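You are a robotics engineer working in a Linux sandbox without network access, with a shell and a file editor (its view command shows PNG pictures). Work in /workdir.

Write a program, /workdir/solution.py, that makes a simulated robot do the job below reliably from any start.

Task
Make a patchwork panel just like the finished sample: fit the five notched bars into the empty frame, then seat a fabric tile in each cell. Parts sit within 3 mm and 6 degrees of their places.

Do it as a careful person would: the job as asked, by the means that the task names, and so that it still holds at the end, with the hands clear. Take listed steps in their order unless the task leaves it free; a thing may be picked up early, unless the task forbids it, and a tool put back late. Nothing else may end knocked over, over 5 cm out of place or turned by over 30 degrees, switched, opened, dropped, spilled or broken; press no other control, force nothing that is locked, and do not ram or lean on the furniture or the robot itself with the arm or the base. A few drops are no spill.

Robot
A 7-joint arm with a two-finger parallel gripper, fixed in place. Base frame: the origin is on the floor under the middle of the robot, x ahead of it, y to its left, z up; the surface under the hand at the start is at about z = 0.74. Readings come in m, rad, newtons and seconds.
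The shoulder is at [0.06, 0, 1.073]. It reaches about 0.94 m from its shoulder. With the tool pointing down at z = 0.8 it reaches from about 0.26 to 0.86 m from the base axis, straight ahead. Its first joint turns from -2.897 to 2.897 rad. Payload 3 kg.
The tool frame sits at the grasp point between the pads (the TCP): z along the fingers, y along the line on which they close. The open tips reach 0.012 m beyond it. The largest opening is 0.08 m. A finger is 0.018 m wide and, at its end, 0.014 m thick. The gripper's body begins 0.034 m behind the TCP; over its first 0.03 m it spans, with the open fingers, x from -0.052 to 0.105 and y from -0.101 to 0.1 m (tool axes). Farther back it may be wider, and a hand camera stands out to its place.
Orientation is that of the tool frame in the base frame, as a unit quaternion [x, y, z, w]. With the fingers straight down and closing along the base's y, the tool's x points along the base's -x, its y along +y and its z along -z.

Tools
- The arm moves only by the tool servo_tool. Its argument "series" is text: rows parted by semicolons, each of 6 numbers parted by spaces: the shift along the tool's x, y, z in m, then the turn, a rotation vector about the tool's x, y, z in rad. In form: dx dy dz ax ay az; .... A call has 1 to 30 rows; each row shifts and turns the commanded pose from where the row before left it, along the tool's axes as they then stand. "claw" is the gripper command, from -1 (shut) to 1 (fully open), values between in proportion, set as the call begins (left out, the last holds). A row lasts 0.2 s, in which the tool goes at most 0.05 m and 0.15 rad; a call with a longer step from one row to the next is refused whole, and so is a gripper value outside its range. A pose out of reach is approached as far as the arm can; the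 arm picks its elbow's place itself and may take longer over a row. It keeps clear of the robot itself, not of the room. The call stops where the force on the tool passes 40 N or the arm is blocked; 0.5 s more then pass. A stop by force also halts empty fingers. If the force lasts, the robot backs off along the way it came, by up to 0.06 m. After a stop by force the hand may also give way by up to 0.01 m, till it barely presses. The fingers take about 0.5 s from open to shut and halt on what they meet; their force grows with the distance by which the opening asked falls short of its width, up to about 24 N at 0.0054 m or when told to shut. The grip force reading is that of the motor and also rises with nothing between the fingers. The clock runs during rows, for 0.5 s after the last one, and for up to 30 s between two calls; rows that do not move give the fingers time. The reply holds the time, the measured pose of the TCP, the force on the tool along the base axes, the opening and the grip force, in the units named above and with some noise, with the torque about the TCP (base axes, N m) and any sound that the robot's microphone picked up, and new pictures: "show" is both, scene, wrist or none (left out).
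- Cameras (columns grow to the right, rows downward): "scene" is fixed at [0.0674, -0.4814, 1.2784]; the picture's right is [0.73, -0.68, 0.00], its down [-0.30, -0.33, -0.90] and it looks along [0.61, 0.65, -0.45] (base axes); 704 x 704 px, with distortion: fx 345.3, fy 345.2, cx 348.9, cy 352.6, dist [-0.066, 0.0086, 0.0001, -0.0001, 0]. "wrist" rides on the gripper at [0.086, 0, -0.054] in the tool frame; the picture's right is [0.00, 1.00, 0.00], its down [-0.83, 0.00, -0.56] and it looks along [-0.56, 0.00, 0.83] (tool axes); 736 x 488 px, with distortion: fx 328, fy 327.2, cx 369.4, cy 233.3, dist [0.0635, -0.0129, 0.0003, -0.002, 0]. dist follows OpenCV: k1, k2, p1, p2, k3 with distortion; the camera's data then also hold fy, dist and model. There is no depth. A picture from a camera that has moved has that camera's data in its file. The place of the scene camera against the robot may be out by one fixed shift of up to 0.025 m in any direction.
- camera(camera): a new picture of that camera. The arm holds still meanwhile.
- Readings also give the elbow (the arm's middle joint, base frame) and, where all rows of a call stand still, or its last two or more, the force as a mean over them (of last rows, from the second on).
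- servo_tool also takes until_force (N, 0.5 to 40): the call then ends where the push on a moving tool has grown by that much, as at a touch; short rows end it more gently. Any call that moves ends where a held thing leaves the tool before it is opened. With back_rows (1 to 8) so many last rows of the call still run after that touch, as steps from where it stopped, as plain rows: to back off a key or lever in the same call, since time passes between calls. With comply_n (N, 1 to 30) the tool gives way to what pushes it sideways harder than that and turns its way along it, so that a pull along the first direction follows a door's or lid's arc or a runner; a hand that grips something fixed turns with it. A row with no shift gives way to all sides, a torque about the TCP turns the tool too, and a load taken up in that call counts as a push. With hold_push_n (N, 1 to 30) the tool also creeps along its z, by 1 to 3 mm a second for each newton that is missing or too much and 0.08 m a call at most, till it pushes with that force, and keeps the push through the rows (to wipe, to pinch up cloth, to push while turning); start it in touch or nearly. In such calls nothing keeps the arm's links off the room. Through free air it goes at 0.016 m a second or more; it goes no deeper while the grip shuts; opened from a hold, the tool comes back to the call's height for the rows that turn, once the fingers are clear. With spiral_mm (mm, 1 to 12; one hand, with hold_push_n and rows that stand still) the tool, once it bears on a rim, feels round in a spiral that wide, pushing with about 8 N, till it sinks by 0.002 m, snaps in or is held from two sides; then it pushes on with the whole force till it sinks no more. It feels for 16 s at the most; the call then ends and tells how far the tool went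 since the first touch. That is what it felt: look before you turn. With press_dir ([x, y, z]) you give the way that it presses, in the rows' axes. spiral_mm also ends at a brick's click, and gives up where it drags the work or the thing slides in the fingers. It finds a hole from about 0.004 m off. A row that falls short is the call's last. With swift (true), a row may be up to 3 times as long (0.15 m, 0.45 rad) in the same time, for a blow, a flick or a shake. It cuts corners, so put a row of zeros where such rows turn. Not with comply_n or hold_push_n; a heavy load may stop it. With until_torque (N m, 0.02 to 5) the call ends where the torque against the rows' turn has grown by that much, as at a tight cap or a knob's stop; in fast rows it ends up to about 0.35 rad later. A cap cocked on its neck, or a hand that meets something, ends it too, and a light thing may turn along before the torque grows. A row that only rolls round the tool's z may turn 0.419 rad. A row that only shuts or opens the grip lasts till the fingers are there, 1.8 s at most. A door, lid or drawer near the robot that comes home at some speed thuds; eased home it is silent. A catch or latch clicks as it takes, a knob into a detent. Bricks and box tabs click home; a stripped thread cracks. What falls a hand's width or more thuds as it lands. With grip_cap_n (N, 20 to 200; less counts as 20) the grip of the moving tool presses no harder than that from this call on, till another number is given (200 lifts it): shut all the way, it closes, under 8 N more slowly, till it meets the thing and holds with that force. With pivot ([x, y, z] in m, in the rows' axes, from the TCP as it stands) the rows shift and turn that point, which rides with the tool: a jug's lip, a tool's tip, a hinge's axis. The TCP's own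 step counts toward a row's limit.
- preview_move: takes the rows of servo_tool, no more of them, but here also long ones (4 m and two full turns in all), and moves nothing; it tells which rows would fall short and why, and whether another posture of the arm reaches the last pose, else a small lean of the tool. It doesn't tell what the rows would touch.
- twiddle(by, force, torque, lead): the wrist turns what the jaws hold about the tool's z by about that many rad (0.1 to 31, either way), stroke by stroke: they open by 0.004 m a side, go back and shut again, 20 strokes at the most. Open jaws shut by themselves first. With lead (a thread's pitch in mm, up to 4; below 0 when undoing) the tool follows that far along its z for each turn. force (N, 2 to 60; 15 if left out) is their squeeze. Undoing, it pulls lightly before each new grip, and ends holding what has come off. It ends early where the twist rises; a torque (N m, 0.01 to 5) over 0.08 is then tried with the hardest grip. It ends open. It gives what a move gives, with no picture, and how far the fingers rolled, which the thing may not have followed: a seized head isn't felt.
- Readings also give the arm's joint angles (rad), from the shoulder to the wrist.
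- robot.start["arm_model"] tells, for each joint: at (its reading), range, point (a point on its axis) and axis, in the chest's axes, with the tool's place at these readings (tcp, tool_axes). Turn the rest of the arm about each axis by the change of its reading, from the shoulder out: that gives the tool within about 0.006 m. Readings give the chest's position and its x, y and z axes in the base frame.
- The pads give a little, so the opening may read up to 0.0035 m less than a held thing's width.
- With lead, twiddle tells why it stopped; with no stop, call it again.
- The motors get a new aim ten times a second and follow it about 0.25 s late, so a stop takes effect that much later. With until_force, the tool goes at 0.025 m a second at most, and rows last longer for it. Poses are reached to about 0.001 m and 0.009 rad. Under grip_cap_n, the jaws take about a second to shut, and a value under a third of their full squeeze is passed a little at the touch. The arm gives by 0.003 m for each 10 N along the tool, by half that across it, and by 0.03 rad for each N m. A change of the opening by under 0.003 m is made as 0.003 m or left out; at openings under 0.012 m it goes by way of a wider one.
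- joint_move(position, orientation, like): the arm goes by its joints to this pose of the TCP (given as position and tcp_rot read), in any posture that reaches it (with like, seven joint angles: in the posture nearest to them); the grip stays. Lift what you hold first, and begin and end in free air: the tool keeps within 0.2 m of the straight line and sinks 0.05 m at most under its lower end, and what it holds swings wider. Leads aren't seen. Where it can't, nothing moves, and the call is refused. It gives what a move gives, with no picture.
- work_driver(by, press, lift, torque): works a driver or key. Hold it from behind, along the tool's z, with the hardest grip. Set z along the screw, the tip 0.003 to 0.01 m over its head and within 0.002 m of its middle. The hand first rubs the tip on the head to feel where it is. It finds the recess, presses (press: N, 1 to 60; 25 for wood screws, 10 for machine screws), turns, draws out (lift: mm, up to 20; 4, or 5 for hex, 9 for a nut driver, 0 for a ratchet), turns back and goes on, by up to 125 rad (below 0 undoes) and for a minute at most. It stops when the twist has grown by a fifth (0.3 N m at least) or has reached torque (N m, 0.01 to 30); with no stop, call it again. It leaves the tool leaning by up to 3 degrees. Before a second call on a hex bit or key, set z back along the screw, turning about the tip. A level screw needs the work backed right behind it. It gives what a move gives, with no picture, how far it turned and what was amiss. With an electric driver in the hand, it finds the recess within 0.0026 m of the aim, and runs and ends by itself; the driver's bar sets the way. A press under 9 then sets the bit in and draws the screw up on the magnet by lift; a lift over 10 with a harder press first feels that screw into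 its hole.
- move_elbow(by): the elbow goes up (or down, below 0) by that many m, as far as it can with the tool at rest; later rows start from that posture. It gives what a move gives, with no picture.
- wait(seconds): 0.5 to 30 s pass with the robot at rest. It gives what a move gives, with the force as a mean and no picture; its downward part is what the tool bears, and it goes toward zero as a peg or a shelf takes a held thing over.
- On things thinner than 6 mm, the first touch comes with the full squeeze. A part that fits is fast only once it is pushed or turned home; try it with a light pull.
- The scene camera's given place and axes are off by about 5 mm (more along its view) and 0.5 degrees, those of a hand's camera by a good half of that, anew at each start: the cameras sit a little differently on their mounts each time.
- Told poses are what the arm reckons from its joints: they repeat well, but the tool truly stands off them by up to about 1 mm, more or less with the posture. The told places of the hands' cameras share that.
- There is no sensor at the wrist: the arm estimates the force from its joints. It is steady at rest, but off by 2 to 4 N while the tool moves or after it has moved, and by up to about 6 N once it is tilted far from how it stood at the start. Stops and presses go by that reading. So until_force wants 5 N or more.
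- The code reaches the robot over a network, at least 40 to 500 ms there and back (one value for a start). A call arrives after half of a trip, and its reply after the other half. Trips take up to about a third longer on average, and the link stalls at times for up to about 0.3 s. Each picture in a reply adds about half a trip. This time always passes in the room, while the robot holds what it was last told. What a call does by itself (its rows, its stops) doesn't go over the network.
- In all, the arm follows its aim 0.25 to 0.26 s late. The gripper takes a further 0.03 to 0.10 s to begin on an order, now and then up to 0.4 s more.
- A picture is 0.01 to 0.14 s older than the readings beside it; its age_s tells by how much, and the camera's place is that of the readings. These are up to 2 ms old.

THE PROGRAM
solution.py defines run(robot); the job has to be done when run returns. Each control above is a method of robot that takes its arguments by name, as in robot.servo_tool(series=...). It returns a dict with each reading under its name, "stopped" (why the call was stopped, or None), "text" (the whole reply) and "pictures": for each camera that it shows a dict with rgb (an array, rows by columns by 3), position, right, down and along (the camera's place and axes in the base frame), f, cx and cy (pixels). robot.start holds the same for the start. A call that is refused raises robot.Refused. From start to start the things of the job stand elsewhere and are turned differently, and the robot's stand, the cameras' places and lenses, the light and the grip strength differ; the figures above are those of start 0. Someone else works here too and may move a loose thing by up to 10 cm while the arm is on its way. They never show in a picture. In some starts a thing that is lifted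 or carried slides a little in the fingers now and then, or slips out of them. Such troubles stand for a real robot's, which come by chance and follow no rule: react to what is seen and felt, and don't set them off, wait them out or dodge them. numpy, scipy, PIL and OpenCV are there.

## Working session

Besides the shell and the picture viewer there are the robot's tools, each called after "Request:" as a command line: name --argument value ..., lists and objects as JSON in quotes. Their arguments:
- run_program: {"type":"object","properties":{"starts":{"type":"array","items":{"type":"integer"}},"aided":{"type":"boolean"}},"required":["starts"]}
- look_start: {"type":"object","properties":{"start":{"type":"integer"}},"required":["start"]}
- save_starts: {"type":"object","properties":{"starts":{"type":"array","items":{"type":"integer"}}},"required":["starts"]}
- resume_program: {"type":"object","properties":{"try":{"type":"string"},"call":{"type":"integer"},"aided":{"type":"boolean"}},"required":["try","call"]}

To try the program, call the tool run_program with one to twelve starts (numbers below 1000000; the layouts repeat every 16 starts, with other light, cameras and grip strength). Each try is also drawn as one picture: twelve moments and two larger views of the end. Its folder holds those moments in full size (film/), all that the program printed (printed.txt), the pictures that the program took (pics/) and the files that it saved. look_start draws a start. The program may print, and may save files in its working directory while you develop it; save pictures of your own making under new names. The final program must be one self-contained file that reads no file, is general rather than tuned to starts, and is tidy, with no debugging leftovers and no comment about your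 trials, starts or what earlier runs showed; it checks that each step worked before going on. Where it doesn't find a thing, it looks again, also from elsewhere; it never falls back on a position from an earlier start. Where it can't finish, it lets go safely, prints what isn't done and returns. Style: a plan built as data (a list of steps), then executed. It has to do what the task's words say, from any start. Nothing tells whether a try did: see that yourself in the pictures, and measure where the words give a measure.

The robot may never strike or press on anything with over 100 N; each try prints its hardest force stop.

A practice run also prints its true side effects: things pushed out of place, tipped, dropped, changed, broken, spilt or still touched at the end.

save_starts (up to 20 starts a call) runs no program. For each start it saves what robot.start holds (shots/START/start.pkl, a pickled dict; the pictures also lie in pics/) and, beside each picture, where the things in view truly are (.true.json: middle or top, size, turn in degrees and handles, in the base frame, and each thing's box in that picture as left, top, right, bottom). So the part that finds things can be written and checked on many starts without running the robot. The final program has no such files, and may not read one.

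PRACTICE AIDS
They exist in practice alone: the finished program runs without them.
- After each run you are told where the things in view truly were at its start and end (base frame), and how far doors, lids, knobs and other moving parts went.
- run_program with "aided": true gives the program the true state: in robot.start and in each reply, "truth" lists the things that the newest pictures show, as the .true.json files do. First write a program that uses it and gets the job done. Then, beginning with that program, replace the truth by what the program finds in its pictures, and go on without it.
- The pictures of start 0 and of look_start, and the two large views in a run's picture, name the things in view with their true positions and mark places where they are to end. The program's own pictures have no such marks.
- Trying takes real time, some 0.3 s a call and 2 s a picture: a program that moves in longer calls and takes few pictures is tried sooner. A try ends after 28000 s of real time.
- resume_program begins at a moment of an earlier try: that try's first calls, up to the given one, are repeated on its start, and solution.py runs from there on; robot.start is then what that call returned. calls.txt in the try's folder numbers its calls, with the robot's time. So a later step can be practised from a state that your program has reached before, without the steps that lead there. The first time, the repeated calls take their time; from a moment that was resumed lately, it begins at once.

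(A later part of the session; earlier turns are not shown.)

```bash
cd /workdir; cat src/h_work.py src/i_plan.py
```

```text
# ---------------------------------------------------------------------- work

# Poses that show the sample and the whole table: radius, bearing, height, turn, lean.
SURVEY = [(0.47, 38, 1.01, 0, 26), (0.47, 2, 1.01, 0, 26), (0.55, 2, 1.07, 0, -22), (0.47, -34, 1.01, 0, 26),
          (0.67, -32, 1.01, 180, 30), (0.67, -10, 1.01, 180, 30), (0.67, 14, 1.01, 180, 30), (0.67, 38, 1.01, 180, 30)]
# Heights of a part over its seat: just above the lattice, and safely between its walls.
MOUTH, ENTERED = BAR_HEIGHT + 0.003, BAR_HEIGHT - 0.005
PROUD = 0.003
MOVES = 8
BASELINE = 0.035
SEARCH_SPOTS = grid((0.42, 0.62, 0.82), np.linspace(-0.35, 0.53, 5))


class Worker:
    """The eye, the arm and what they know of the table."""

    def __init__(self, robot):
        self.robot, self.arm, self.eye, self.scene = robot, Arm(robot), Eye(robot.start), Scene()
        self.held, self.grip, self.held_is_sure = None, None, False
        self.stock = Counter(("easel", "frame"))

    @property
    def frame(self):
        frames = self.scene.all_of("frame")
        if not frames:
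            raise Trouble("the frame is not in sight")
        return frames[0]

    def obstacles(self, *left_out):
        return boxes_of(self.scene.besides(*left_out))

    def carried(self):
        load = [self.held.shape.boxes.moved(self.held.pose)] if self.held else []
        return Boxes.joined([hand_boxes(self.arm.width), *load])

    def travel(self, goal):
        self.arm.travel(goal, self.carried(), self.obstacles(), STEADY if self.held else FAST)

    def effort(self, goal, start=None):
        start = self.arm.aim if start is None else start
        change = to_polar(goal) - to_polar(start)
        return abs(change[1] + change[3]) + np.linalg.norm(goal[:3, 3] - start[:3, 3]) / 0.3

    # ---- looking

    def picture(self):
        """Take a picture; a held part is measured in it, and then screened off."""
        self.arm.servo([np.zeros(6)], show="wrist")
        view = View(self.arm.reply, self.eye)
        if self.held:
            if not self.holding():
                raise Trouble("the part has slipped out")
            self.held_is_sure = self.measure_held(view)
            view.fingers = Boxes.joined([view.fingers, self.held.shape.boxes.moved(self.held.pose).grown(0.001)])
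        return view

    def survey(self):
        views = []
        for radius, bearing, z, turn, lean in SURVEY:
            self.travel(from_polar([radius, np.radians(bearing), z, np.radians(turn), np.radians(lean), 0]))
            views.append(self.picture())
        return views

    def lookouts(self, point, height):
        """Free poses from which the camera, this far above the point, looks down on it."""
        obstacles = self.obstacles()
        for yaw, lean in itertools.product(np.radians(np.arange(0, 360, 30)), np.radians([15, 30])):
            tool = hand_pose(point, yaw, lean)
            camera = tool @ self.eye.mount
            sight = camera[:3, :3] @ (0, -0.1, 1)
            tool[:3, 3] += point + sight * height / sight[2] - camera[:3, 3]
            if reachable(tool, 0.02) and clearance([tool], self.carried(), obstacles) > 0.02:
                yield tool

    def calibrate(self, views):
        """Look at the frame from all round, to learn how the camera sits on the hand."""
        tools = sorted(self.lookouts(self.frame.pose[:3, 3], 0.19), key=lambda tool: -to_polar(tool)[3])
        views = self.scene.facing(self.frame, views)
        for index in np.linspace(0, len(tools) - 1, min(4, len(tools))).round().astype(int):
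            self.travel(tools[index])
            views.append(self.picture())
        calibrate_mount(self.eye, self.frame, views, self.obstacles(self.frame))
        return views

    def explore(self):
        """Find everything on the table."""
        views = self.survey()
        self.eye.learn_tint(views)
        self.scene.bodies.clear()
        for kind in ("easel", "frame"):
            if not self.scene.discover(kind, views):
                raise Trouble(f"the {kind} was not found")
        views = list(dict.fromkeys(views + self.calibrate(views)))
        self.scene.bodies.clear()
        self.scene.update(views)

    def read_sample(self):
        """Returns {(column, row): (kind of tile, its seat in the frame)}."""
        easel, pattern = self.scene.all_of("easel")[0], {}
        for distance, aside in ((0.27, 0), (0.33, 0.05), (0.33, -0.05)):
            self.travel(easel.pose @ hand_pose((0.09 - distance, aside, 0.24), 0, -np.radians(25)))
            view = self.picture()
            fit_pose(easel, view, NOTHING, ANYWHERE / 2, 0.012)
            panel = easel.pose @ PANEL_ON_EASEL
            for cell in itertools.product(range(COLUMNS), range(ROWS)):
                kind, matrix = read_tile(panel @ cell_pose(*cell), [view])
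                if kind:
                    pattern.setdefault(cell, (kind, inverse(panel) @ matrix))
            if len(pattern) == COLUMNS * ROWS:
                return pattern
        raise Trouble("the sample could not be read")

    def scan(self, spot):
        """Pictures of the spot from above: one, and four from a little way round it."""
        shifts = [pose(shift) for shift in np.array([(0, 0, 0), (1, 0, 0), (0, 1, 0), (-1, 0, 0), (0, -1, 0)]) * BASELINE]
        for tool in sorted(self.lookouts(np.r_[spot, TABLE_Z], 0.23), key=self.effort):
            tools = [shift @ tool for shift in shifts]
            if all(map(reachable, tools)) and clearance(tools, self.carried(), self.obstacles()) > 0.02:
                views = []
                for stop in tools:
                    self.travel(stop)
                    views.append(self.picture())
                return views
        return []

    def missing(self):
        return self.stock - Counter(body.kind for body in self.scene.bodies)

    def search(self, spot):
        """Look closely round the spot for whatever is missing."""
        views = self.scan(spot)
        if views:
            self.scene.revise(views[:1])
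            points = relief(views, spot)
            for kind in self.missing().elements():
                if kind in PART_KINDS and self.scene.all_of("frame"):
                    self.scene.add_any_part(kind, points, views)
            self.scene.add_upright_parts(views[:1])

    def take_stock(self):
        """While anything is missing, look for it: where it was last seen, then all over the table."""
        spots = [self.scene.last_seen[kind] for kind in self.missing() if kind in self.scene.last_seen]
        for spot in spots:
            if self.missing():
                self.search(spot)
        if self.missing():
            self.scene.update(self.survey())
        for spot in sorted(SEARCH_SPOTS, key=lambda spot: sum(np.linalg.norm(spot - other) for other in spots)):
            if self.missing():
                self.search(spot)

    def measure_held(self, view):
        """Find where the part sits in the fingers now: it may have slid or tipped."""
        part, others = self.held, self.obstacles()
        axes, start = abs(part.pose[:3, :3].T), part.pose
        leeway = np.r_[axes @ (0.005, 0.001, 0.002), axes @ (0.004, 0.05, 0.01)]
        best = (refine_pose(part, [view], others, leeway), part.pose)
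        trials = []
        for slide, tip in grid((0, -0.008, 0.008), (0, -0.1, 0.1, -0.2, 0.2, -0.35, 0.35, -0.5, 0.5)):
            if best[0] > 0.8 or (trials and trials[0][1] > 0.85):
                break
            part.pose = twist_pose(np.array([slide, 0, 0, 0, tip, 0])) @ start
            evidence = search_pose(part, [view], others, np.r_[axes @ (0.005, 0.001, 0.006), axes @ (0, 0.06, 0)])
            trials.append((evidence, refine_pose(part, [view], others, leeway), part.pose))
        found = max(trials, key=lambda trial: trial[0] * trial[1], default=(0, 0, start))
        share, matrix = found[1:] if found[1] > best[0] + 0.15 else best
        part.pose = matrix if share > 0.55 else start
        return share > 0.55

    def measure_frame(self, view):
        frame = Body("frame", self.frame.pose)
        if fit_pose(frame, view, self.obstacles(self.frame), NEAR_TABLE, shift=0.004, turn=0.02) < 0.5:
            self.scene.forget(self.frame)
            raise Trouble("the frame is not where it was")
        self.scene.set_frame(levelled(frame.pose, TABLE_Z))
        return frame.pose

    def sight(self, seat):
        """Measure the held part and the frame in one picture; returns the part's pose and its seat's."""
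        view = self.picture()
        if not self.held_is_sure:
            raise Trouble("the part cannot be made out in the fingers")
        return self.held.pose_in(view), self.measure_frame(view) @ seat

    # ---- handling

    def holding(self):
        return self.held is not None and self.arm.opening == 0 and self.arm.width > 0.4 * self.grip.width

    def pick(self, part, grip):
        """Take the part and lift it."""
        arm = self.arm
        self.travel(raised(part.pose @ grip.before, HOVER + 0.01))
        arm.set_opening(grip.opening)
        view = self.picture()
        if not self.scene.measure(part, view):
            self.scene.forget(part)
            raise Trouble("the part is not where it was")
        self.scene.update([view], part)
        if part not in self.scene.bodies or shortfall(part, grip, self.obstacles(part)) > 0.001:
            raise Trouble("there is no room for the fingers")
        arm.move(raised(part.pose @ grip.before, 0.024), rest=1)
        arm.settle(raised(part.pose @ grip.before, 0.024))
        if arm.follow([raised(arm.aim, -0.024)], SLOW, until_force=10):
            arm.set_opening(0)
        if arm.opening or not 0.75 < arm.width / grip.width < 1.6:
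            arm.set_opening(grip.opening)
            arm.move(raised(arm.aim, HOVER), pace=SLOW)
            self.scene.forget(part)
            raise Trouble("the fingers did not close on the part")
        part.pose, part.held, self.held, self.grip = inverse(grip.after), True, part, grip
        arm.move(raised(arm.aim, 0.012), pace=SLOW)
        arm.move(raised(arm.aim, HOVER - 0.012), pace=STEADY)
        self.picture()

    def let_go(self, opening):
        """Open the fingers and rise clear of the part; returns it."""
        part, self.held = self.held, None
        part.pose, part.held = self.arm.tool @ part.pose, False
        self.arm.set_opening(opening)
        self.arm.move(raised(self.arm.aim, 0.012), pace=SLOW)
        self.arm.move(raised(self.arm.aim, HOVER), pace=STEADY)
        return part

    def spread(self):
        return min(self.arm.width + 0.016, FULL_OPENING)

    def parking_places(self, rest, obstacles):
        """Free places within easy reach for the held part to lie like this, the handiest first."""
        part = self.held
        heading = yaw_of(self.arm.aim @ part.pose @ inverse(rest))
        places = [flat_pose(x, y, TABLE_Z, heading + turn) @ rest
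                  for x, y, turn in grid(np.arange(0.36, 0.8, 0.025), np.arange(-0.42, 0.43, 0.025), np.radians(range(0, 360, 30)))
                  if 0.36 < np.hypot(x - SHOULDER[0], y) < 0.72]
        for place in sorted(places, key=lambda place: self.effort(place @ inverse(part.pose))):
            if self.can_park(place, obstacles):
                yield place

    def can_park(self, place, obstacles):
        """Whether there is room for the part and the hand, now and when the part is to be righted."""
        part, tool = Body(self.held.kind, place), place @ inverse(self.held.pose)
        boxes, grips = boxes_of([part]), list(righting_grips(part))
        return (boxes.lattice()[..., 0].min() > 0.3 and reachable(tool) and boxes.gaps(obstacles).min(initial=1) > 0.028
                and hand_boxes(self.spread()).moved(tool).gaps(obstacles).min(initial=1) > 0.008
                and (not grips or any(reachable(place @ grip.before) for grip in grips)))

    def park(self, keep_free=NOTHING, rest=None):
        """Set the held part down on a free spot of the table, by default on its lowest face."""
        part, arm = self.held, self.arm
        if rest is None:
            rest = inverse(next(footings(Body(part.kind, arm.aim @ part.pose)))[0])
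        for _ in range(3):
            place = next(self.parking_places(rest, Boxes.joined([self.obstacles(), keep_free])), None)
            if place is None:
                break
            self.travel(raised(place @ inverse(part.pose), HOVER))
            self.scene.update([self.picture()])
            if self.can_park(place, self.obstacles()):
                tool = place @ inverse(part.pose)
                arm.move(raised(tool, 0.015 if self.held_is_sure else 0.035), pace=STEADY)
                arm.lower(tool[2, 3] - 0.002, 6)
                self.let_go(self.spread()).pose = place
                if part.is_astray or not self.held_is_sure:
                    self.scene.forget(part)
                    self.take_stock()
                return
        raise Trouble("there is no free spot for the part")

    def tumble(self):
        """Tip the held tile over as far as the hand can lean, and set it down to fall on its next face."""
        tile = self.held
        for lean in np.radians(range(66, 30, -2)):
            rest = grounded(tile, hand_pose((0, 0, 0), 0, lean) @ tile.pose)
            if clearance([raised(rest @ inverse(tile.pose), TABLE_Z)], hand_boxes(self.spread()), NOTHING) > 0.002:
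                break
        self.park(rest=rest)

    def stand_up(self, cradle):
        """Roll the held bar a quarter turn in strokes; a slot of the rack holds it while the hand goes back."""
        bar, arm = self.held, self.arm
        hand = hand_pose(CRADLE_GRIP, np.pi * (bar.pose[1, 2] < 0))
        self.travel(raised(cradle @ hand, HOVER))
        for angle in STROKE * np.arange(1, 6):
            tool = cradle @ pose((0, 0.002 * np.sin(2 * angle), 0)) @ rolled(STROKE) @ hand
            arm.move(raised(tool, 0.007), pace=STEADY)
            arm.lower(tool[2, 3] - 0.003, 5)
            arm.set_opening(CRADLE_OPENING)
            arm.move(cradle @ hand, pace=STEADY, rest=1)
            arm.set_opening(0)
            if arm.width < BAR_WIDTH + 0.001:
                break
            arm.move(raised(arm.aim, 0.007), pace=SLOW)
        self.scene.forget(self.let_go(CRADLE_OPENING))
        self.take_stock()

    def way_in(self, part, seat):
        """The best grip and turn of the seat by which the part can be fitted from where it lies, if any."""
        obstacles = self.obstacles(part)
        for grips in fitting_grips(part):
            ways = []
            for grip, turn in itertools.product(grips, symmetries(part.kind)):
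                start, end = part.pose @ grip.before, self.frame.pose @ seat @ turn @ grip.after
                if reachable(end) and not shortfall(part, grip, obstacles):
                    height = release_height(part, end, obstacles)
                    if height < BAR_HEIGHT - 0.0025:
                        ways.append((500 * height + self.effort(start) + self.effort(end, start), grip, seat @ turn))
            if ways:
                return min(ways, key=lambda way: way[0])[1:]
        return None

    def loose_parts(self, *left_out):
        return [body for body in self.scene.besides(*left_out) if body.kind in PART_KINDS and body.seat is None]

    def move_aside(self, part, keep_free=NOTHING):
        """Bring the part to a free spot; returns False if there is no way to take it."""
        grip = fetching_grip(part, self.obstacles(part))
        if grip:
            self.pick(part, grip)
            self.park(keep_free)
        return grip is not None

    def make_room(self, part):
        """Move a loose part that keeps the fingers from this one; returns False if that is not what hinders them."""
        loose = self.loose_parts(part)
        grip = fetching_grip(part, self.obstacles(part, *loose))
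        return any(self.move_aside(body, hand_boxes(grip.opening).moved(part.pose @ grip.before).grown(0.03))
                   for body in loose if grip and shortfall(part, grip, boxes_of([body])))

    def turn_up(self, part):
        """Do the next thing toward righting an overturned part; returns False if there is none."""
        grip = next((grip for grip in righting_grips(part) if not shortfall(part, grip, self.obstacles(part))), None)
        if grip and not part.is_bar:
            self.pick(part, grip)
            self.tumble()
            return True
        loose, options = self.loose_parts(part), []
        for rack in self.scene.all_of("rack") if grip else []:
            for cradle, space in cradles(rack, part, grip, self.obstacles(part, *loose)):
                options.append(([body for body in loose if boxes_of([body]).gaps(space).min() < 0.002], cradle, space))
        for in_the_way, cradle, space in sorted(options, key=lambda option: len(option[0])):
            if not in_the_way:
                self.pick(part, grip)
                self.stand_up(cradle)
            if not in_the_way or self.move_aside(in_the_way[0], space):
                return True
        return False

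    def line_up(self, seat):
        """Bring the held part to just above its seat."""
        arm = self.arm
        for gain in (1, 0.7, 0.6, 0.5):
            actual, wanted = self.sight(seat)
            aside, heights = misfit(self.held, actual, raised(wanted, MOUTH))
            if aside < 0.0006 and abs(heights).max() < 0.002:
                break
            step = pose_twist(inverse(actual) @ raised(wanted, MOUTH))
            arm.move(arm.aim @ self.held.pose @ twist_pose(gain * step) @ inverse(self.held.pose), pace=SLOW, until_force=10)

    def insert(self, seat):
        """Lower the held part into its seat as far as the fingers can follow, and let go."""
        part, arm = self.held, self.arm
        self.travel(raised(self.frame.pose @ seat @ inverse(part.pose), HOVER - FRAME_FLOOR))
        for force in (10, 10, 13, 16):
            self.line_up(seat)
            above, tool = arm.aim, self.frame.pose @ seat @ inverse(part.pose)
            height = release_height(part, tool, self.obstacles())
            arm.lower(tool[2, 3] + height, force)
            if arm.tool[2, 3] - tool[2, 3] < max(height + 0.0012, ENTERED) or not self.holding():
                self.let_go(release_opening(part)).seat = seat
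                self.scene.set_frame(self.frame.pose)
                return
            arm.move(above, pace=SLOW)
        raise Trouble("the part does not go in")

    def press(self, part):
        """Press the part home with the shut fingers, rubbing if need be, and feel that it is level."""
        arm, top = self.arm, BAR_HEIGHT if part.is_bar else TILE_HEIGHT
        tool = hand_pose(part.pose[:3, 3] + (top + FINGER_TIP) * UP, yaw_of(arm.aim @ DOWN))
        arm.set_opening(0)
        arm.move(raised(tool, 0.02), pace=STEADY)
        arm.follow([raised(tool, -0.005)], TOUCH, until_force=9)
        if arm.tool[2, 3] - tool[2, 3] > PROUD:
            arm.lower(tool[2, 3] - 0.005, 9)
        if arm.tool[2, 3] - tool[2, 3] > PROUD:
            circle = [arm.aim @ pose((0.002 * np.cos(angle), 0.002 * np.sin(angle), 0)) for angle in np.arange(0, 12.6, 0.7)]
            arm.follow([*circle, arm.aim], SLOW, hold_push_n=8)
        proud = arm.tool[2, 3] - tool[2, 3]
        arm.aim = arm.tool
        arm.move(raised(tool, HOVER), pace=STEADY)
        if abs(proud) > PROUD:
            self.scene.forget(part)
            raise Trouble(f"the part is not seated: it is {proud * 1000:.0f} mm off in height")

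    def recover(self):
        """After trouble: find whatever has gone astray, and get the hand free."""
        if self.held and not self.holding():
            part, self.held = self.held, None
            part.pose = self.arm.tool @ part.pose
            self.scene.forget(part)
        self.arm.rise(self.carried(), self.obstacles())
        self.take_stock()
        if self.held:
            self.park()

    def next_part(self, kind):
        """A part that lies on top of something comes first, then the handiest one of this kind."""
        on_top = [part for part in self.loose_parts()
                  if part.is_astray and (part.pose @ next(footings(part))[0])[2, 3] > TABLE_Z + 0.0025]
        parts = on_top or [part for part in self.loose_parts() if part.kind == kind]
        if not parts:
            raise Trouble("no such part is in sight")
        return min(parts, key=lambda part: (part.is_astray, np.hypot(*(part.xy - SHOULDER[:2]))))

    def claim(self, part, kind, seat, slack):
        """Take a part that has fallen into its own seat as placed; returns whether it has."""
        for turn in symmetries(kind):
            aside, heights = misfit(part, part.pose, self.frame.pose @ seat @ turn)
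            if part.kind == kind and aside < slack and heights.mean() < slack:
                part.seat, part.is_astray = seat @ turn, False
                self.scene.set_frame(self.frame.pose)
        return part.seat is not None

    def fit(self, kind, seat):
        """Put a part of this kind into this seat of the frame."""
        for _ in range(MOVES):
            part = self.next_part(kind)
            if self.claim(part, kind, seat, PROUD):
                return self.press(part)
            way = None if part.is_astray else self.way_in(part, seat)
            if way:
                self.pick(part, way[0])
                self.insert(way[1])
                return self.press(part)
            if not (self.turn_up(part) or self.move_aside(part) or self.make_room(part)):
                if self.claim(part, kind, seat, BAR_HEIGHT):
                    return self.press(part)
                self.scene.forget(part)
                raise Trouble("the part cannot be taken where it lies")
        raise Trouble("the part cannot be brought to its seat")

    def is_filled(self, seat):
        return any(body.seat is not None and np.allclose(body.seat[:3, 3], seat[:3, 3]) for body in self.scene.bodies)

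    def inspect(self):
        """Look down on the panel, and forget each tile that is not seen in its cell the right way round."""
        self.travel(min(self.lookouts(self.frame.pose[:3, 3], 0.25), key=self.effort))
        view = self.picture()
        self.measure_frame(view)
        for tile in self.scene.all_of(*TILE_KINDS):
            kind, matrix = read_tile(tile.pose, [view])
            if tile.seat is not None and (kind != tile.kind or not np.allclose(matrix, tile.pose)):
                self.scene.forget(tile)

    def withdraw(self):
        """Put down whatever is held, and lift the hand clear."""
        try:
            if self.holding():
                self.park()
        except Trouble:
            self.arm.follow([raised(self.arm.aim, TABLE_Z - self.arm.aim[2, 3])], SLOW, until_force=8)
            self.arm.set_opening(self.spread())
        self.arm.follow([raised(self.arm.aim, max(TABLE_Z + 0.15 - self.arm.aim[2, 3], 0))], STEADY)


# ---------------------------------------------------------------------- plan

Step = namedtuple("Step", "name kind seat")
ATTEMPTS, ROUNDS = 8, 3


def make_plan(pattern):
    """Long bars, short bars across them, then the tiles, in an order that leaves the fingers room."""
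    plan = [Step(f"long bar {n}", "long", flat_pose(0, y, FRAME_FLOOR))
            for n, y in enumerate(lattice_lines(ROWS), 1)]
    plan += [Step(f"short bar {n}", "short", flat_pose(x, 0, FRAME_FLOOR, QUARTER))
             for n, x in enumerate(lattice_lines(COLUMNS), 1)]
    for column, row in sorted(pattern, key=lambda cell: (cell[1] % 2, cell[0] % 2)):
        kind, seat = pattern[column, row]
        plan.append(Step(f"{kind} tile in row {row + 1}, column {column + 1}", kind, seat))
    return plan


def persist(worker, name, action, *arguments):
    """Do the action, and after any trouble set things straight and try again."""
    for attempt in range(ATTEMPTS):
        try:
            if attempt:
                worker.recover()
            return action(*arguments)
        except (Trouble, worker.robot.Refused) as trouble:
            print(f"{name}: {trouble}")
    raise Trouble(f"gave up on {name}")


def still_to_do(worker, plan):
    return [step for step in plan if not worker.is_filled(step.seat)]


def execute(worker, plan):
    """Carry out the steps, check the panel, and go over again what the check finds wanting."""
    worker.stock.update(step.kind for step in plan)
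    for _ in range(ROUNDS):
        persist(worker, "counting the parts", worker.take_stock)
        for step in still_to_do(worker, plan):
            persist(worker, step.name, worker.fit, step.kind, step.seat)
        persist(worker, "checking the panel", worker.inspect)
        if not still_to_do(worker, plan):
            return
    raise Trouble("the panel does not match the sample")


def run(robot):
    worker, plan = Worker(robot), []
    try:
        persist(worker, "finding the parts", worker.explore)
        plan = make_plan(persist(worker, "reading the sample", worker.read_sample))
        execute(worker, plan)
        print("The panel is finished.")
    except Trouble as trouble:
        undone = ", ".join(step.name for step in still_to_do(worker, plan)) if plan else "the whole panel"
        print(f"Stopped: {trouble}. Not done: {undone or 'the last check'}.")
        worker.withdraw()
```

```bash
cd /workdir; awk '$1>=335' runs/025_start19/trace.txt | cut -c1-200; sed -n 378,392p runs/025_start19/calls.txt | cut -c1-260; ls runs/025_start19
```

```text
 335    forget two-colour(0.460 -0.020 0.740 155)
 335    take_stock
 335     search
 350      add_any_part two-colour
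 350      add_any_part -> two-colour(0.461 -0.020 0.740 156) astray False
 350  pick two-colour(0.461 -0.020 0.740 156) grip([ 0.  0. 20.] o64 ypr[-90.   0.   0.])
 359   measure_held -> 0.90 w47.3 [0.3 0.3 0.0 | -2 -0 -1]
 359  insert
 359   CHAOS two-colour 4 11
 362 !! two-colour tile in row 1, column 3: the arm was stopped: chaos
 362 recover
 362  forget two-colour(0.538 -0.002 0.790 134)
 362  take_stock
 362   search
 372    add_any_part two-colour
 372    add_any_part -> two-colour(0.535 -0.002 0.756 130 tilt44) astray True
 372 fit two-colour
 372  move_aside two-colour(0.535 -0.002 0.756 130 tilt44)
 372   pick two-colour(0.535 -0.002 0.756 130 tilt44) grip([ 1. -2. 25.] o63 ypr[-90.  16. -10.])
 382    measure_held -> 0.97 w48.6 [0.1 1.1 2.0 | -28 -1 -5]
 382   park
 383    STOP stopped in row 21: the force on the tool passed its limit at 40 N (the readings  [0.4, -1.1, 0.9] 0.0486
 383 !! two-colour tile in row 1, column 3: the arm was stopped: stopped in row 21: the force on the tool passed its limit at 40 N (the readings are from after the stop); the commanded pose is now the
 383 recover
 384  take_stock
 384  park
 385   STOP stopped in row 5: the force on the tool passed its limit at 40 N (the readings a [0.7, -0.2, 1.8] 0.0486
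 385 !! two-colour tile in row 1, column 3: the arm was stopped: stopped in row 5: the force on the tool passed its limit at 40 N (the readings are from after the stop); the commanded pose is now the 
 385 recover
 386  STOP stopped in row 1: the force on the tool passed its limit at 40 N (the readings a [-1.4, -1.1, -2.9] 0.0486
 386 !! two-colour tile in row 1, column 3: the arm was stopped: stopped in row 1: the force on the tool passed its limit at 40 N (the readings are from after the stop); the commanded pose is now the 
 386 recover
 387  STOP stopped in row 1: the force on the tool passed its limit at 40 N (the readings a [-2.5, 0.4, -1.1] 0.0483
 387 !! two-colour tile in row 1, column 3: the arm was stopped: stopped in row 1: the force on the tool passed its limit at 40 N (the readings are from after the stop); the commanded pose is now the 
 387 recover
 388  STOP stopped in row 1: the force on the tool passed its limit at 40 N (the readings a [1.7, 1.4, 0.7] 0.0483
 388 !! two-colour tile in row 1, column 3: the arm was stopped: stopped in row 1: the force on the tool passed its limit at 40 N (the readings are from after the stop); the commanded pose is now the 
 388 recover
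 389  STOP stopped in row 1: the force on the tool passed its limit at 40 N (the readings a [-0.6, 1.8, 0.8] 0.0483
 389 !! two-colour tile in row 1, column 3: the arm was stopped: stopped in row 1: the force on the tool passed its limit at 40 N (the readings are from after the stop); the commanded pose is now the 
 389 !! Stopped: gave up on two-colour tile in row 1, column 3. Not done: two-colour tile in row 1, column 3, two-colour tile in row 3, column 3, two-colour tile in row 1, column 2, two-colour tile in
 389 withdraw
 389  park
 390   STOP stopped in row 1: the force on the tool passed its limit at 40 N (the readings a [1.9, 1.9, 1.8] 0.0479
 391  STOP stopped in row 1: the force on the tool passed its limit at 40 N (the readings a [-2.1, -0.4, -1.5] 0.0479
 392   STOP stopped in row 1: the force on the tool passed its limit at 40 N (the readings a [-1.2, -0.1, -1.8] 0.0581
 393 END clock 777.2 cpu 102
378 740.9 s servo_tool
379 742.8 s servo_tool
380 744.2 s servo_tool
381 745.4 s servo_tool
382 746.4 s servo_tool
383 752.1 s servo_tool
384 754.5 s servo_tool
385 756.8 s servo_tool
386 758.6 s servo_tool
387 760.9 s servo_tool
388 763.2 s servo_tool
389 765.5 s servo_tool
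390 771.4 s servo_tool
391 773.2 s servo_tool
392 775.5 s servo_tool
calls.txt
film
film.png
log.pkl
pics
printed.txt
solution.py
trace.txt
```

```bash
cd /workdir; cat src/a_core.py src/b_shapes.py; cat dev/pics.py dev/data.py dev/final.py dev/sum.sh
```

```text
"""Build a patchwork panel like the sample: five lattice bars, then twelve tiles.

The hand camera surveys the table, reads the sample and calibrates itself on
the frame.  The plan is a list of steps; each step finds its part afresh, picks
it up, measures it in the fingers, lines it up with its place and checks the
result.  Lengths are in metres, angles in radians, poses are 4 x 4 matrices.
"""
import itertools
from collections import Counter, namedtuple

import cv2
import numpy as np
from scipy.optimize import differential_evolution, least_squares
from scipy.spatial.transform import Rotation

# ---------------------------------------------------------------- dimensions

TABLE_Z = 0.74
PITCH = 0.0572
COLUMNS, ROWS = 4, 3
FRAME_LENGTH, FRAME_WIDTH, FRAME_HEIGHT = 0.2568, 0.1996, 0.024
FRAME_FLOOR = 0.010
OPENING_LENGTH, OPENING_WIDTH = 0.2208, 0.1636
SLOT_WIDTH, SLOT_DEPTH = 0.0088, 0.008
BAR_WIDTH, BAR_HEIGHT = 0.008, 0.014
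BAR_LENGTH = {"long": 0.236, "short": 0.1788}
BAR_COUNT = {"long": ROWS - 1, "short": COLUMNS - 1}
TILE_SIDE, TILE_HEIGHT, TILE_CORNER, TILE_FOOT = 0.04775, 0.0245, 0.0017, 0.0014
TILE_SHOULDER, TILE_BROW, TILE_BROW_SIDE = 0.0203, 0.0226, 0.0453
RACK_LENGTH, RACK_WIDTH, RACK_PLATE, RACK_PITCH, RACK_SEAT = 0.2, 0.15, 0.006, 0.04, 0.015
RAIL_INNER, RAIL_OUTER, RAIL_TOP = 0.052, 0.068, 0.0205
SAMPLE_SLOPE = np.radians(60)

QUARTER = np.pi / 2
UP = np.array([0.0, 0.0, 1.0])
CUBE_TURNS = Rotation.create_group("O").as_matrix().round()


class Trouble(Exception):
    """A step did not work out; the message says what was seen or felt."""


# ------------------------------------------------------------------ geometry

def pose(position=(0, 0, 0), rotation=np.eye(3)):
    """A pose, or a stack of them."""
    result = np.zeros(np.broadcast_shapes(np.shape(position)[:-1], np.shape(rotation)[:-2]) + (4, 4))
    result[..., :3, 3], result[..., :3, :3], result[..., 3, 3] = position, rotation, 1
    return result


def flat_pose(x, y, z, yaw=0.0):
    c, s = np.cos(yaw), np.sin(yaw)
    return np.array([[c, -s, 0, x], [s, c, 0, y], [0, 0, 1, z], [0, 0, 0, 1]], float)


def twist_pose(twist):
    """The pose for a shift (first three numbers) and a rotation vector."""
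    return pose(twist[:3], Rotation.from_rotvec(twist[3:]).as_matrix())


def rolled(angle):
    return twist_pose(np.array([0, 0, 0, angle, 0, 0]))


def pose_twist(matrix):
    return np.r_[matrix[:3, 3], Rotation.from_matrix(matrix[:3, :3]).as_rotvec()]


def inverse(matrix):
    return pose(-matrix[:3, :3].T @ matrix[:3, 3], matrix[:3, :3].T)


def apply(matrix, points):
    return np.asarray(points, float) @ matrix[:3, :3].T + matrix[:3, 3]


def yaw_of(matrix):
    return np.arctan2(matrix[1, 0], matrix[0, 0])


def levelled(matrix, z):
    return flat_pose(*matrix[:2, 3], z, yaw_of(matrix))


def tilt_of(matrix):
    return np.arccos(np.clip(matrix[2, 2], -1, 1))


def wrap(angle, period=2 * np.pi):
    return (angle + period / 2) % period - period / 2


def unit(vectors):
    return vectors / np.maximum(np.linalg.norm(vectors, axis=-1, keepdims=True), 1e-12)


def grid(*axes):
    return np.stack(np.meshgrid(*axes, indexing="ij"), -1).reshape(-1, len(axes))


class Boxes(namedtuple("Boxes", "centre axes half")):
    """Oriented boxes: centres (n, 3), axes as columns (n, 3, 3), half sizes (n, 3)."""

    @staticmethod
    def spanning(spans):
        """Boxes from rows of (x0, x1, y0, y1, z0, z1)."""
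        spans = np.array(spans, float).reshape(-1, 3, 2)
        return Boxes(spans.mean(2), np.tile(np.eye(3), (len(spans), 1, 1)),
                     abs(spans[..., 1] - spans[..., 0]) / 2)

    @staticmethod
    def joined(groups):
        return Boxes(*(np.concatenate(field) for field in zip(Boxes.spanning([]), *groups)))

    def moved(self, matrix):
        return Boxes(apply(matrix, self.centre), matrix[:3, :3] @ self.axes, self.half)

    def grown(self, margin):
        return Boxes(self.centre, self.axes, self.half + margin)

    def chosen(self, which):
        return Boxes(self.centre[which], self.axes[which], self.half[which])

    def near(self, point, distance):
        return self.chosen(np.linalg.norm(self.centre - point, axis=1) < distance + np.linalg.norm(self.half, axis=1))

    def lattice(self, count=2):
        """For each box, count ** 3 points that fill it; by default its corners."""
        steps = grid(*[np.linspace(-1, 1, count)] * 3)
        return self.centre[:, None] + np.einsum("nij,nkj->nki", self.axes, steps * self.half[:, None])

    def distances(self, points):
        """How far each point is outside of the nearest box (below 0: inside)."""
        result = np.full(len(points), np.inf)
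        for centre, axes, half in zip(*self):
            excess = abs((points - centre) @ axes) - half
            result = np.minimum(result, np.linalg.norm(np.maximum(excess, 0), axis=1) + np.minimum(excess.max(1), 0))
        return result

    def hide(self, eye, points):
        """Which points have a box between them and the eye."""
        hidden = np.zeros(len(points), bool)
        for centre, axes, half in zip(*self):
            start, ray = (eye - centre) @ axes, (points - eye) @ axes + 1e-12
            first, second = (-half - start) / ray, (half - start) / ray
            enter, leave = np.minimum(first, second).max(1), np.maximum(first, second).min(1)
            hidden |= (enter < leave) & (enter < 1) & (leave > 0)
        return hidden

    def gaps(self, other):
        """Separation of every pair of boxes (below 0: overlap), by separating axes."""
        offset = other.centre[None] - self.centre[:, None]
        result = (np.linalg.norm(offset, axis=2) - np.linalg.norm(self.half, axis=1)[:, None]
                  - np.linalg.norm(other.half, axis=1)[None])
        i, j = np.nonzero(result < 0.03)
        a, b = self.axes[i].transpose(0, 2, 1), other.axes[j].transpose(0, 2, 1)
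        crossed = unit(np.cross(a[:, :, None], b[:, None]).reshape(-1, 9, 3))
        lines = np.concatenate([a, b, crossed], 1)
        apart = (abs(lines @ offset[i, j, :, None]) - abs(lines @ self.axes[i]) @ self.half[i, :, None]
                 - abs(lines @ other.axes[j]) @ other.half[j, :, None])[..., 0]
        result[i, j] = np.where(lines.any(2), apart, -1).max(1)
        return result


NOTHING = Boxes.spanning([])


# -------------------------------------------------------------------- shapes

class Shape:
    """Boxes (for collisions and occlusion) and sampled edges (for fitting).

    An edge is (start, end, normal of one face, normal of the other face).
    The samples of short edges weigh more, as they alone fix a bar's ends.
    """

    def __init__(self, boxes, edges=(), spacing=0.004, rounding=0.0, outline_only=False):
        self.boxes, self.rounding, self.outline_only = boxes, rounding, outline_only
        rows, weights = [], []
        for start, end, first, second in (np.array(edge, float) for edge in edges):
            length = np.linalg.norm(end - start)
            count = max(5, round(length / spacing))
            inset = min(0.002 / length, 0.22)
            for share in np.linspace(inset, 1 - inset, count):
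                rows.append([start + share * (end - start), unit(end - start), unit(first), unit(second)])
                weights.append(5 / count)
        self.weight = np.array(weights) ** 0.7
        self.point, self.tangent, self.first, self.second = np.reshape(rows, (-1, 4, 3)).transpose(1, 0, 2)


def mirrored(edges, *axes):
    """The edges together with their mirror images in the given axes."""
    edges = np.array(edges, float)
    for axis in axes:
        edges = np.concatenate([edges, edges * np.where(np.arange(3) == axis, -1, 1)])
    return list(edges)


def lattice_lines(cells):
    """Where the bars run between so many cells."""
    return (np.arange(1, cells) - cells / 2) * PITCH


def stretches(length, gaps):
    """What is left of a line of this length between slots at the given places."""
    cuts = [-length / 2] + [gap + side * SLOT_WIDTH / 2 for gap in gaps for side in (-1, 1)] + [length / 2]
    return list(zip(cuts[::2], cuts[1::2]))


def frame_shape():
    """Origin on the table under the middle, x along the length."""
    def long_walls(length, width, inner_length, inner_width, cells):
        z, outer, inner = FRAME_HEIGHT, width / 2, inner_width / 2
        back, half = inner + SLOT_DEPTH, SLOT_WIDTH / 2
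        edges = [((-length / 2, outer, z), (length / 2, outer, z), UP, (0, 1, 0))]
        for a, b in stretches(inner_length, lattice_lines(cells)):
            edges.append(((a, inner, z), (b, inner, z), UP, (0, -1, 0)))
        for x in lattice_lines(cells):
            edges.append(((x - half, back, z), (x + half, back, z), UP, (0, -1, 0)))
            edges += [((x + s * half, inner, z), (x + s * half, back, z), UP, (-s, 0, 0)) for s in (-1, 1)]
        spans = [(-length / 2, length / 2, s * back, s * outer, 0, z) for s in (-1, 1)]
        spans += [(a, b, s * inner, s * back, 0, z)
                  for a, b in stretches(length, lattice_lines(cells)) for s in (-1, 1)]
        return np.array(mirrored(edges, 1)), np.array(spans)

    edges, spans = long_walls(FRAME_LENGTH, FRAME_WIDTH, OPENING_LENGTH, OPENING_WIDTH, COLUMNS)
    end_edges, end_spans = long_walls(FRAME_WIDTH, FRAME_LENGTH, OPENING_WIDTH, OPENING_LENGTH, ROWS)
    floor = (-FRAME_LENGTH / 2, FRAME_LENGTH / 2, -FRAME_WIDTH / 2, FRAME_WIDTH / 2, 0, FRAME_FLOOR)
    return Shape(Boxes.spanning([floor, *spans, *end_spans[:, [2, 3, 0, 1, 4, 5]]]),
                 [*edges, *end_edges[..., [1, 0, 2]]], spacing=0.004, rounding=0.0003)


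def bar_shape(kind):
    """Origin under the middle, x along it; long bars are notched above, short ones below."""
    length, y, z = BAR_LENGTH[kind], BAR_WIDTH / 2, BAR_HEIGHT
    whole = [(-length / 2, length / 2)]
    cut = stretches(length, lattice_lines(COLUMNS if kind == "long" else ROWS))
    upper, lower = (cut, whole) if kind == "long" else (whole, cut)
    edges = []
    for pieces, level, outer, facing in ((upper, z / 2, z, UP), (lower, z / 2, 0, -UP)):
        for a, b in pieces:
            edges += mirrored([((a, y, outer), (b, y, outer), facing, (0, 1, 0))], 1)
            for x, side in ((a, -1), (b, 1)):
                edges.append(((x, -y, outer), (x, y, outer), facing, (side, 0, 0)))
                edges += mirrored([((x, y, level), (x, y, outer), (side, 0, 0), (0, 1, 0))], 1)
    spans = [(a, b, -y, y, z / 2, z) for a, b in upper] + [(a, b, -y, y, 0, z / 2) for a, b in lower]
    return Shape(Boxes.spanning(spans), edges, spacing=0.003, rounding=0.0006)


def tile_shape():
    """Origin under the middle; the blue half of a two-colour tile lies toward (1, 1)."""
    side, top, low, high = TILE_SIDE / 2, TILE_BROW_SIDE / 2, TILE_SHOULDER, TILE_BROW
    bevel, flat = np.array([high - low, 0, side - top]), side - TILE_CORNER
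    edges = np.array([((side, -flat, TILE_FOOT), (side, flat, TILE_FOOT), (1, 0, 0), -UP),
                      ((side, -flat, low), (side, flat, low), (1, 0, 0), bevel),
                      ((top, -flat, high), (top, flat, high), bevel, UP),
                      *mirrored([((side, flat, 0), (side, flat, low), (1, 0, 0), (1, 1, 0))], 1)], float)
    turned = [edge @ flat_pose(0, 0, 0, k * QUARTER)[:3, :3].T for k in range(4) for edge in edges]
    return Shape(Boxes.spanning([(-side, side, -side, side, TILE_FOOT, low), (-0.018, 0.018, -0.018, 0.018, 0, TILE_HEIGHT)]),
                 turned, spacing=0.002, outline_only=True)


def rack_shape():
    """Origin on the table under the middle; the bars lie along x, across two toothed rails."""
    x, y, z = RACK_WIDTH / 2, RACK_LENGTH / 2, RACK_PLATE
    teeth = stretches(RACK_LENGTH, RACK_PITCH * np.arange(-2, 3))
    edges = [((x, -y, z), (x, y, z), UP, (1, 0, 0))]
    edges += mirrored([((0, y, z), (RAIL_INNER, y, z), UP, (0, 1, 0))], 1)
    edges += [((rail, a, RAIL_TOP), (rail, b, RAIL_TOP), UP, (side, 0, 0))
              for a, b in teeth for rail, side in ((RAIL_INNER, -1), (RAIL_OUTER, 1))]
    edges += mirrored([((RAIL_INNER, y, RAIL_TOP), (RAIL_OUTER, y, RAIL_TOP), UP, (0, 1, 0))], 1)
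    spans = [(s * RAIL_INNER, s * RAIL_OUTER, a, b, 0, top)
             for a, b, top in [(-y, y, RACK_SEAT), *((a, b, RAIL_TOP) for a, b in teeth)] for s in (-1, 1)]
    return Shape(Boxes.spanning([(-x, x, -y, y, 0, z), *spans]), mirrored(edges, 0), rounding=0.0005)


# The sample panel on its easel, whose origin is on the table under the middle
# of its front edge, with x toward the back.  The panel's y runs up the slope.
PANEL_ON_EASEL = (pose((0.094, 0, 0.096), Rotation.from_euler("y", -SAMPLE_SLOPE).as_matrix())
                  @ flat_pose(0, 0, 0, -QUARTER))


def easel_shape():
    x, y = FRAME_LENGTH / 2, FRAME_WIDTH / 2
    stand = Boxes.spanning([(0, 0.184, -0.12, 0.12, 0, 0.008), (0, 0.02, -0.12, 0.12, 0, 0.037),
                            (0.07, 0.184, -0.1, 0.1, 0, 0.05), (0.12, 0.16, -0.1, 0.1, 0, 0.14)])
    panel = Boxes.spanning([(-x, x, -y, y, 0, FRAME_HEIGHT), (-0.11, 0.11, -0.082, 0.082, 0, 0.035)])
    rim = mirrored([((0, y, FRAME_HEIGHT), (x, y, FRAME_HEIGHT), UP, (0, 1, 0)),
                    ((x, -y, FRAME_HEIGHT), (x, y, FRAME_HEIGHT), UP, (1, 0, 0))], 0)
    turn = PANEL_ON_EASEL[:3, :3].T
    edges = [(*apply(PANEL_ON_EASEL, edge[:2]), *(edge[2:] @ turn)) for edge in rim]
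    edges.append(((0, -0.12, 0), (0, 0.12, 0), (-1, 0, 0), -UP))
    return Shape(Boxes.joined([stand, panel.moved(PANEL_ON_EASEL)]), edges)


def finger_boxes(opening):
    """The fingers in the tool frame: tips first, then their shanks."""
    gap = opening / 2
    parts = [(0.009, 0, 0.014, -0.006, 0.012), (0.0105, 0.005, 0.02, -0.016, -0.006),
             (0.0105, 0.009, 0.0265, -0.036, -0.016)]
    return Boxes.spanning([(-x, x, s * (gap + inner), s * (gap + outer), low, high)
                           for x, inner, outer, low, high in parts for s in (-1, 1)])


HAND = Boxes.spanning([
    (-0.019, 0.019, -0.095, 0.095, -0.044, -0.034),  # underside of the palm
    (-0.025, 0.025, -0.103, 0.101, -0.07, -0.044),   # palm
    (-0.032, 0.032, -0.105, 0.101, -0.13, -0.07),    # back of the hand
    (-0.053, -0.02, -0.025, 0.025, -0.095, -0.04),   # block opposite the camera
    (0.07, 0.111, -0.018, 0.018, -0.082, -0.041),    # camera
    (0.02, 0.08, -0.008, 0.008, -0.105, -0.062),     # camera boom
    (-0.055, 0.055, -0.075, 0.095, -0.28, -0.13)])   # wrist

TILE_KINDS = ("red", "yellow", "blue", "two-colour")
PART_KINDS = (*BAR_LENGTH, *TILE_KINDS)
SHAPES = {"frame": frame_shape(), "rack": rack_shape(), "easel": easel_shape(),
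          **{kind: bar_shape(kind) for kind in BAR_LENGTH}, **dict.fromkeys(TILE_KINDS, tile_shape())}


class Body:
    """A thing on the table.  While it is held, its pose is in the tool frame."""

    def __init__(self, kind, matrix):
        self.kind, self.pose, self.held = kind, matrix, False
        self.seat = None  # its pose in the frame, once it is fitted
        self.is_astray = False  # it has fallen, and lies overturned or on something else

    @property
    def shape(self):
        return SHAPES[self.kind]

    @property
    def is_bar(self):
        return self.kind in BAR_LENGTH

    @property
    def size(self):
        return np.array((BAR_LENGTH[self.kind], BAR_WIDTH, BAR_HEIGHT) if self.is_bar else (TILE_SIDE, TILE_SIDE, TILE_HEIGHT))

    @property
    def middle(self):
        return pose(UP * self.size / 2)

    @property
    def is_racked(self):
        return self.is_bar and not self.held and abs(self.pose[2, 3] - TABLE_Z - RACK_SEAT) < 0.001

    @property
    def xy(self):
        return self.pose[:2, 3]

    def pose_in(self, view):
        return view.tool @ self.pose if self.held else self.pose


def boxes_of(bodies):
    return Boxes.joined([body.shape.boxes.moved(body.pose) for body in bodies if not body.held])


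def misfit(part, actual, wanted):
    """How far the part's corners are off: sideways at the most, and the height of each."""
    corners = part.shape.boxes.lattice().reshape(-1, 3)
    offsets = apply(actual, corners) - apply(wanted, corners)
    return np.hypot(offsets[:, 0], offsets[:, 1]).max(), offsets[:, 2]


def footings(part):
    """Poses under the middle of the part as it lies, seen from the part, with its size along their axes."""
    upward = (part.pose[:3, :3] @ CUBE_TURNS)[:, 2, 2]
    for turn in CUBE_TURNS[upward > upward.max() - 1e-9]:
        size = abs(turn.T) @ part.size
        if size[1] <= TILE_SIDE:
            yield part.middle @ pose(rotation=turn) @ pose(-UP * size / 2), size


# python3 dev/pics.py RUN i j k ... [scale] : pictures at (or just before) these calls
import sys; sys.path.insert(0,'dev')
from data import *
L=loadlog(sys.argv[1]); ims=[]; sc=1
for a in sys.argv[2:]:
    if '.' in a: sc=float(a); continue
    i=int(a)
    while 'wrist' not in L[i][2].get('pictures',{}): i-=1
    im=(255*(np.asarray(L[i][2]['pictures']['wrist']['rgb'])/255.)**.75).astype('u1'); cv2.putText(im,str(i),(5,20),0,.7,(0,255,0),2); ims.append(im)
tile_images(ims,2 if len(ims)<5 else 3,sc=sc)
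import sys,glob,pickle; sys.path.insert(0,'/workdir')
from lib import *
np.set_printoptions(precision=4,suppress=True,linewidth=170)
PAL=np.array([(255,0,255),(110,130,150),(70,40,30),(0,170,0),(240,240,220),(220,0,0),(240,200,0),(0,0,200)],'u1')
def survey(s):
    L=pickle.load(open(glob.glob(f'/workdir/runs/00[67]_start{s}/log.pkl')[0],'rb')); T={}
    for r in L:
        for t in r.get('truth',[]): T[(t['name'],tuple(t['centre']))]=t
    eye=Eye(L[0]); V=[View(r,eye) for r in L[1:] if 'wrist' in r['pictures']]
    eye.learn_tint(V[1:])
    return eye,V,list(T.values())
def tile_images(ims,cols,name='/tmp/a.png',sc=1):
    ims=[cv2.resize(i,None,fx=sc,fy=sc,interpolation=cv2.INTER_AREA) if sc!=1 else i for i in ims]
    h=max(i.shape[0] for i in ims);w=max(i.shape[1] for i in ims)
    m=np.zeros(((len(ims)+cols-1)//cols*h,cols*w,3),'u1')
    for k,i in enumerate(ims): m[k//cols*h:k//cols*h+i.shape[0],k%cols*w:k%cols*w+i.shape[1]]=i
    cv2.imwrite(name,m[...,::-1])

NONE=Boxes.spanning([])
def logviews(run):
    L=pickle.load(open(f'/workdir/runs/{run}/log.pkl','rb')); eye=Eye(L[0])
    return eye,{i:View(r,eye) for i,r in enumerate(L) if 'wrist' in r['pictures']},L
def overlay(view,bodies,screens=NONE,sc=1,gamma=0.7,crop=None):
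    im=(255*(np.asarray(view.picture['rgb'])/255.)**gamma).astype('u1')
    im=cv2.resize(im,None,fx=sc,fy=sc,interpolation=cv2.INTER_CUBIC)
    P=[]
    for b in bodies:
        others=Boxes.joined([screens]+[o.shape.boxes.moved(o.pose_in(view)) for o in bodies if o is not b])
        t=Trace(b,[view],others,lambda j:2); t.pixels=visible_edges(b,view,others)[1]; o,f=t.nearest_edges(); P.append(t.pixels)
        for p,oo,ff in zip(t.pixels,o,f):
            q=(p+0.5)*sc-0.5
            cv2.circle(im,(int(q[0]*16),int(q[1]*16)),14,(0,255,0) if ff and abs(oo)<1 else (255,0,255),-1,cv2.LINE_AA,4)
    if crop is not None:
        P=np.concatenate(P)*sc
        if len(P):
            lo=np.maximum(P.min(0)-crop,0).astype(int); hi=(P.max(0)+crop).astype(int); im=im[lo[1]:hi[1],lo[0]:hi[0]]
    return im
def show(m): 
    t=pose_twist(m); return 'xyz %s rot(mrad) %s'%(np.round(t[:3]*1000,2),np.round(t[3:]*1000,1))

from replay import loadlog
def runviews(run,mount=None):
    L=loadlog(run); eye=Eye(L[0][2])
    V={i:View(r,eye) for i,(n,k,r) in enumerate(L) if i and 'wrist' in r.get('pictures',{})}
    vs=list(V.values())[:8]; eye.learn_tint(vs)
    sc=Scene(); sc.discover('frame',vs); fr=sc.bodies[0]
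    calibrate_mount(eye,fr,sc.facing(fr,vs)+list(V.values())[8:12],NONE)
    return eye,V,L,fr
# python3 dev/final.py RUNNO : the last wrist picture of each try
import sys; sys.path.insert(0,'dev')
from data import *
ims=[]
for d in sorted(glob.glob(f'runs/{sys.argv[1]}_*')):
    L=pickle.load(open(d+'/log.pkl','rb')); p=[r['pictures']['wrist']['rgb'] for n,k,r in L if 'wrist' in r.get('pictures',{})][-1]
    im=(255*(cv2.imdecode(np.frombuffer(p,'u1'),1)/255.)**.75).astype('u1')[:400,118:618].copy(); cv2.putText(im,d[5:],(5,20),0,.7,(0,255,0),2); ims.append(im)
tile_images(ims,min(4,len(ims)),sc=.75)
#!/bin/bash
# dev/sum.sh RUNNUMBER [n]: troubles of each try
for d in /workdir/runs/$1_*; do echo "== $(basename $d) $(grep -c ' fit ' $d/trace.txt) fits, chaos $(grep -c CHAOS $d/trace.txt), astray $(grep -c 'astray True' $d/trace.txt), tumble $(grep -c ' tumble' $d/trace.txt), stand $(grep -c ' stand_up' $d/trace.txt), survey $(grep -c ' survey' $d/trace.txt), $(tail -1 $d/trace.txt)"; grep -E '!! ' $d/trace.txt | grep -v -E 'Traceback|chaos' | sed 's/; the commanded.*//; s/the arm was stopped: //; s/ tile in row /-/; s/, column /,/' | cut -c1-120 | head -${2:-6}; done
```

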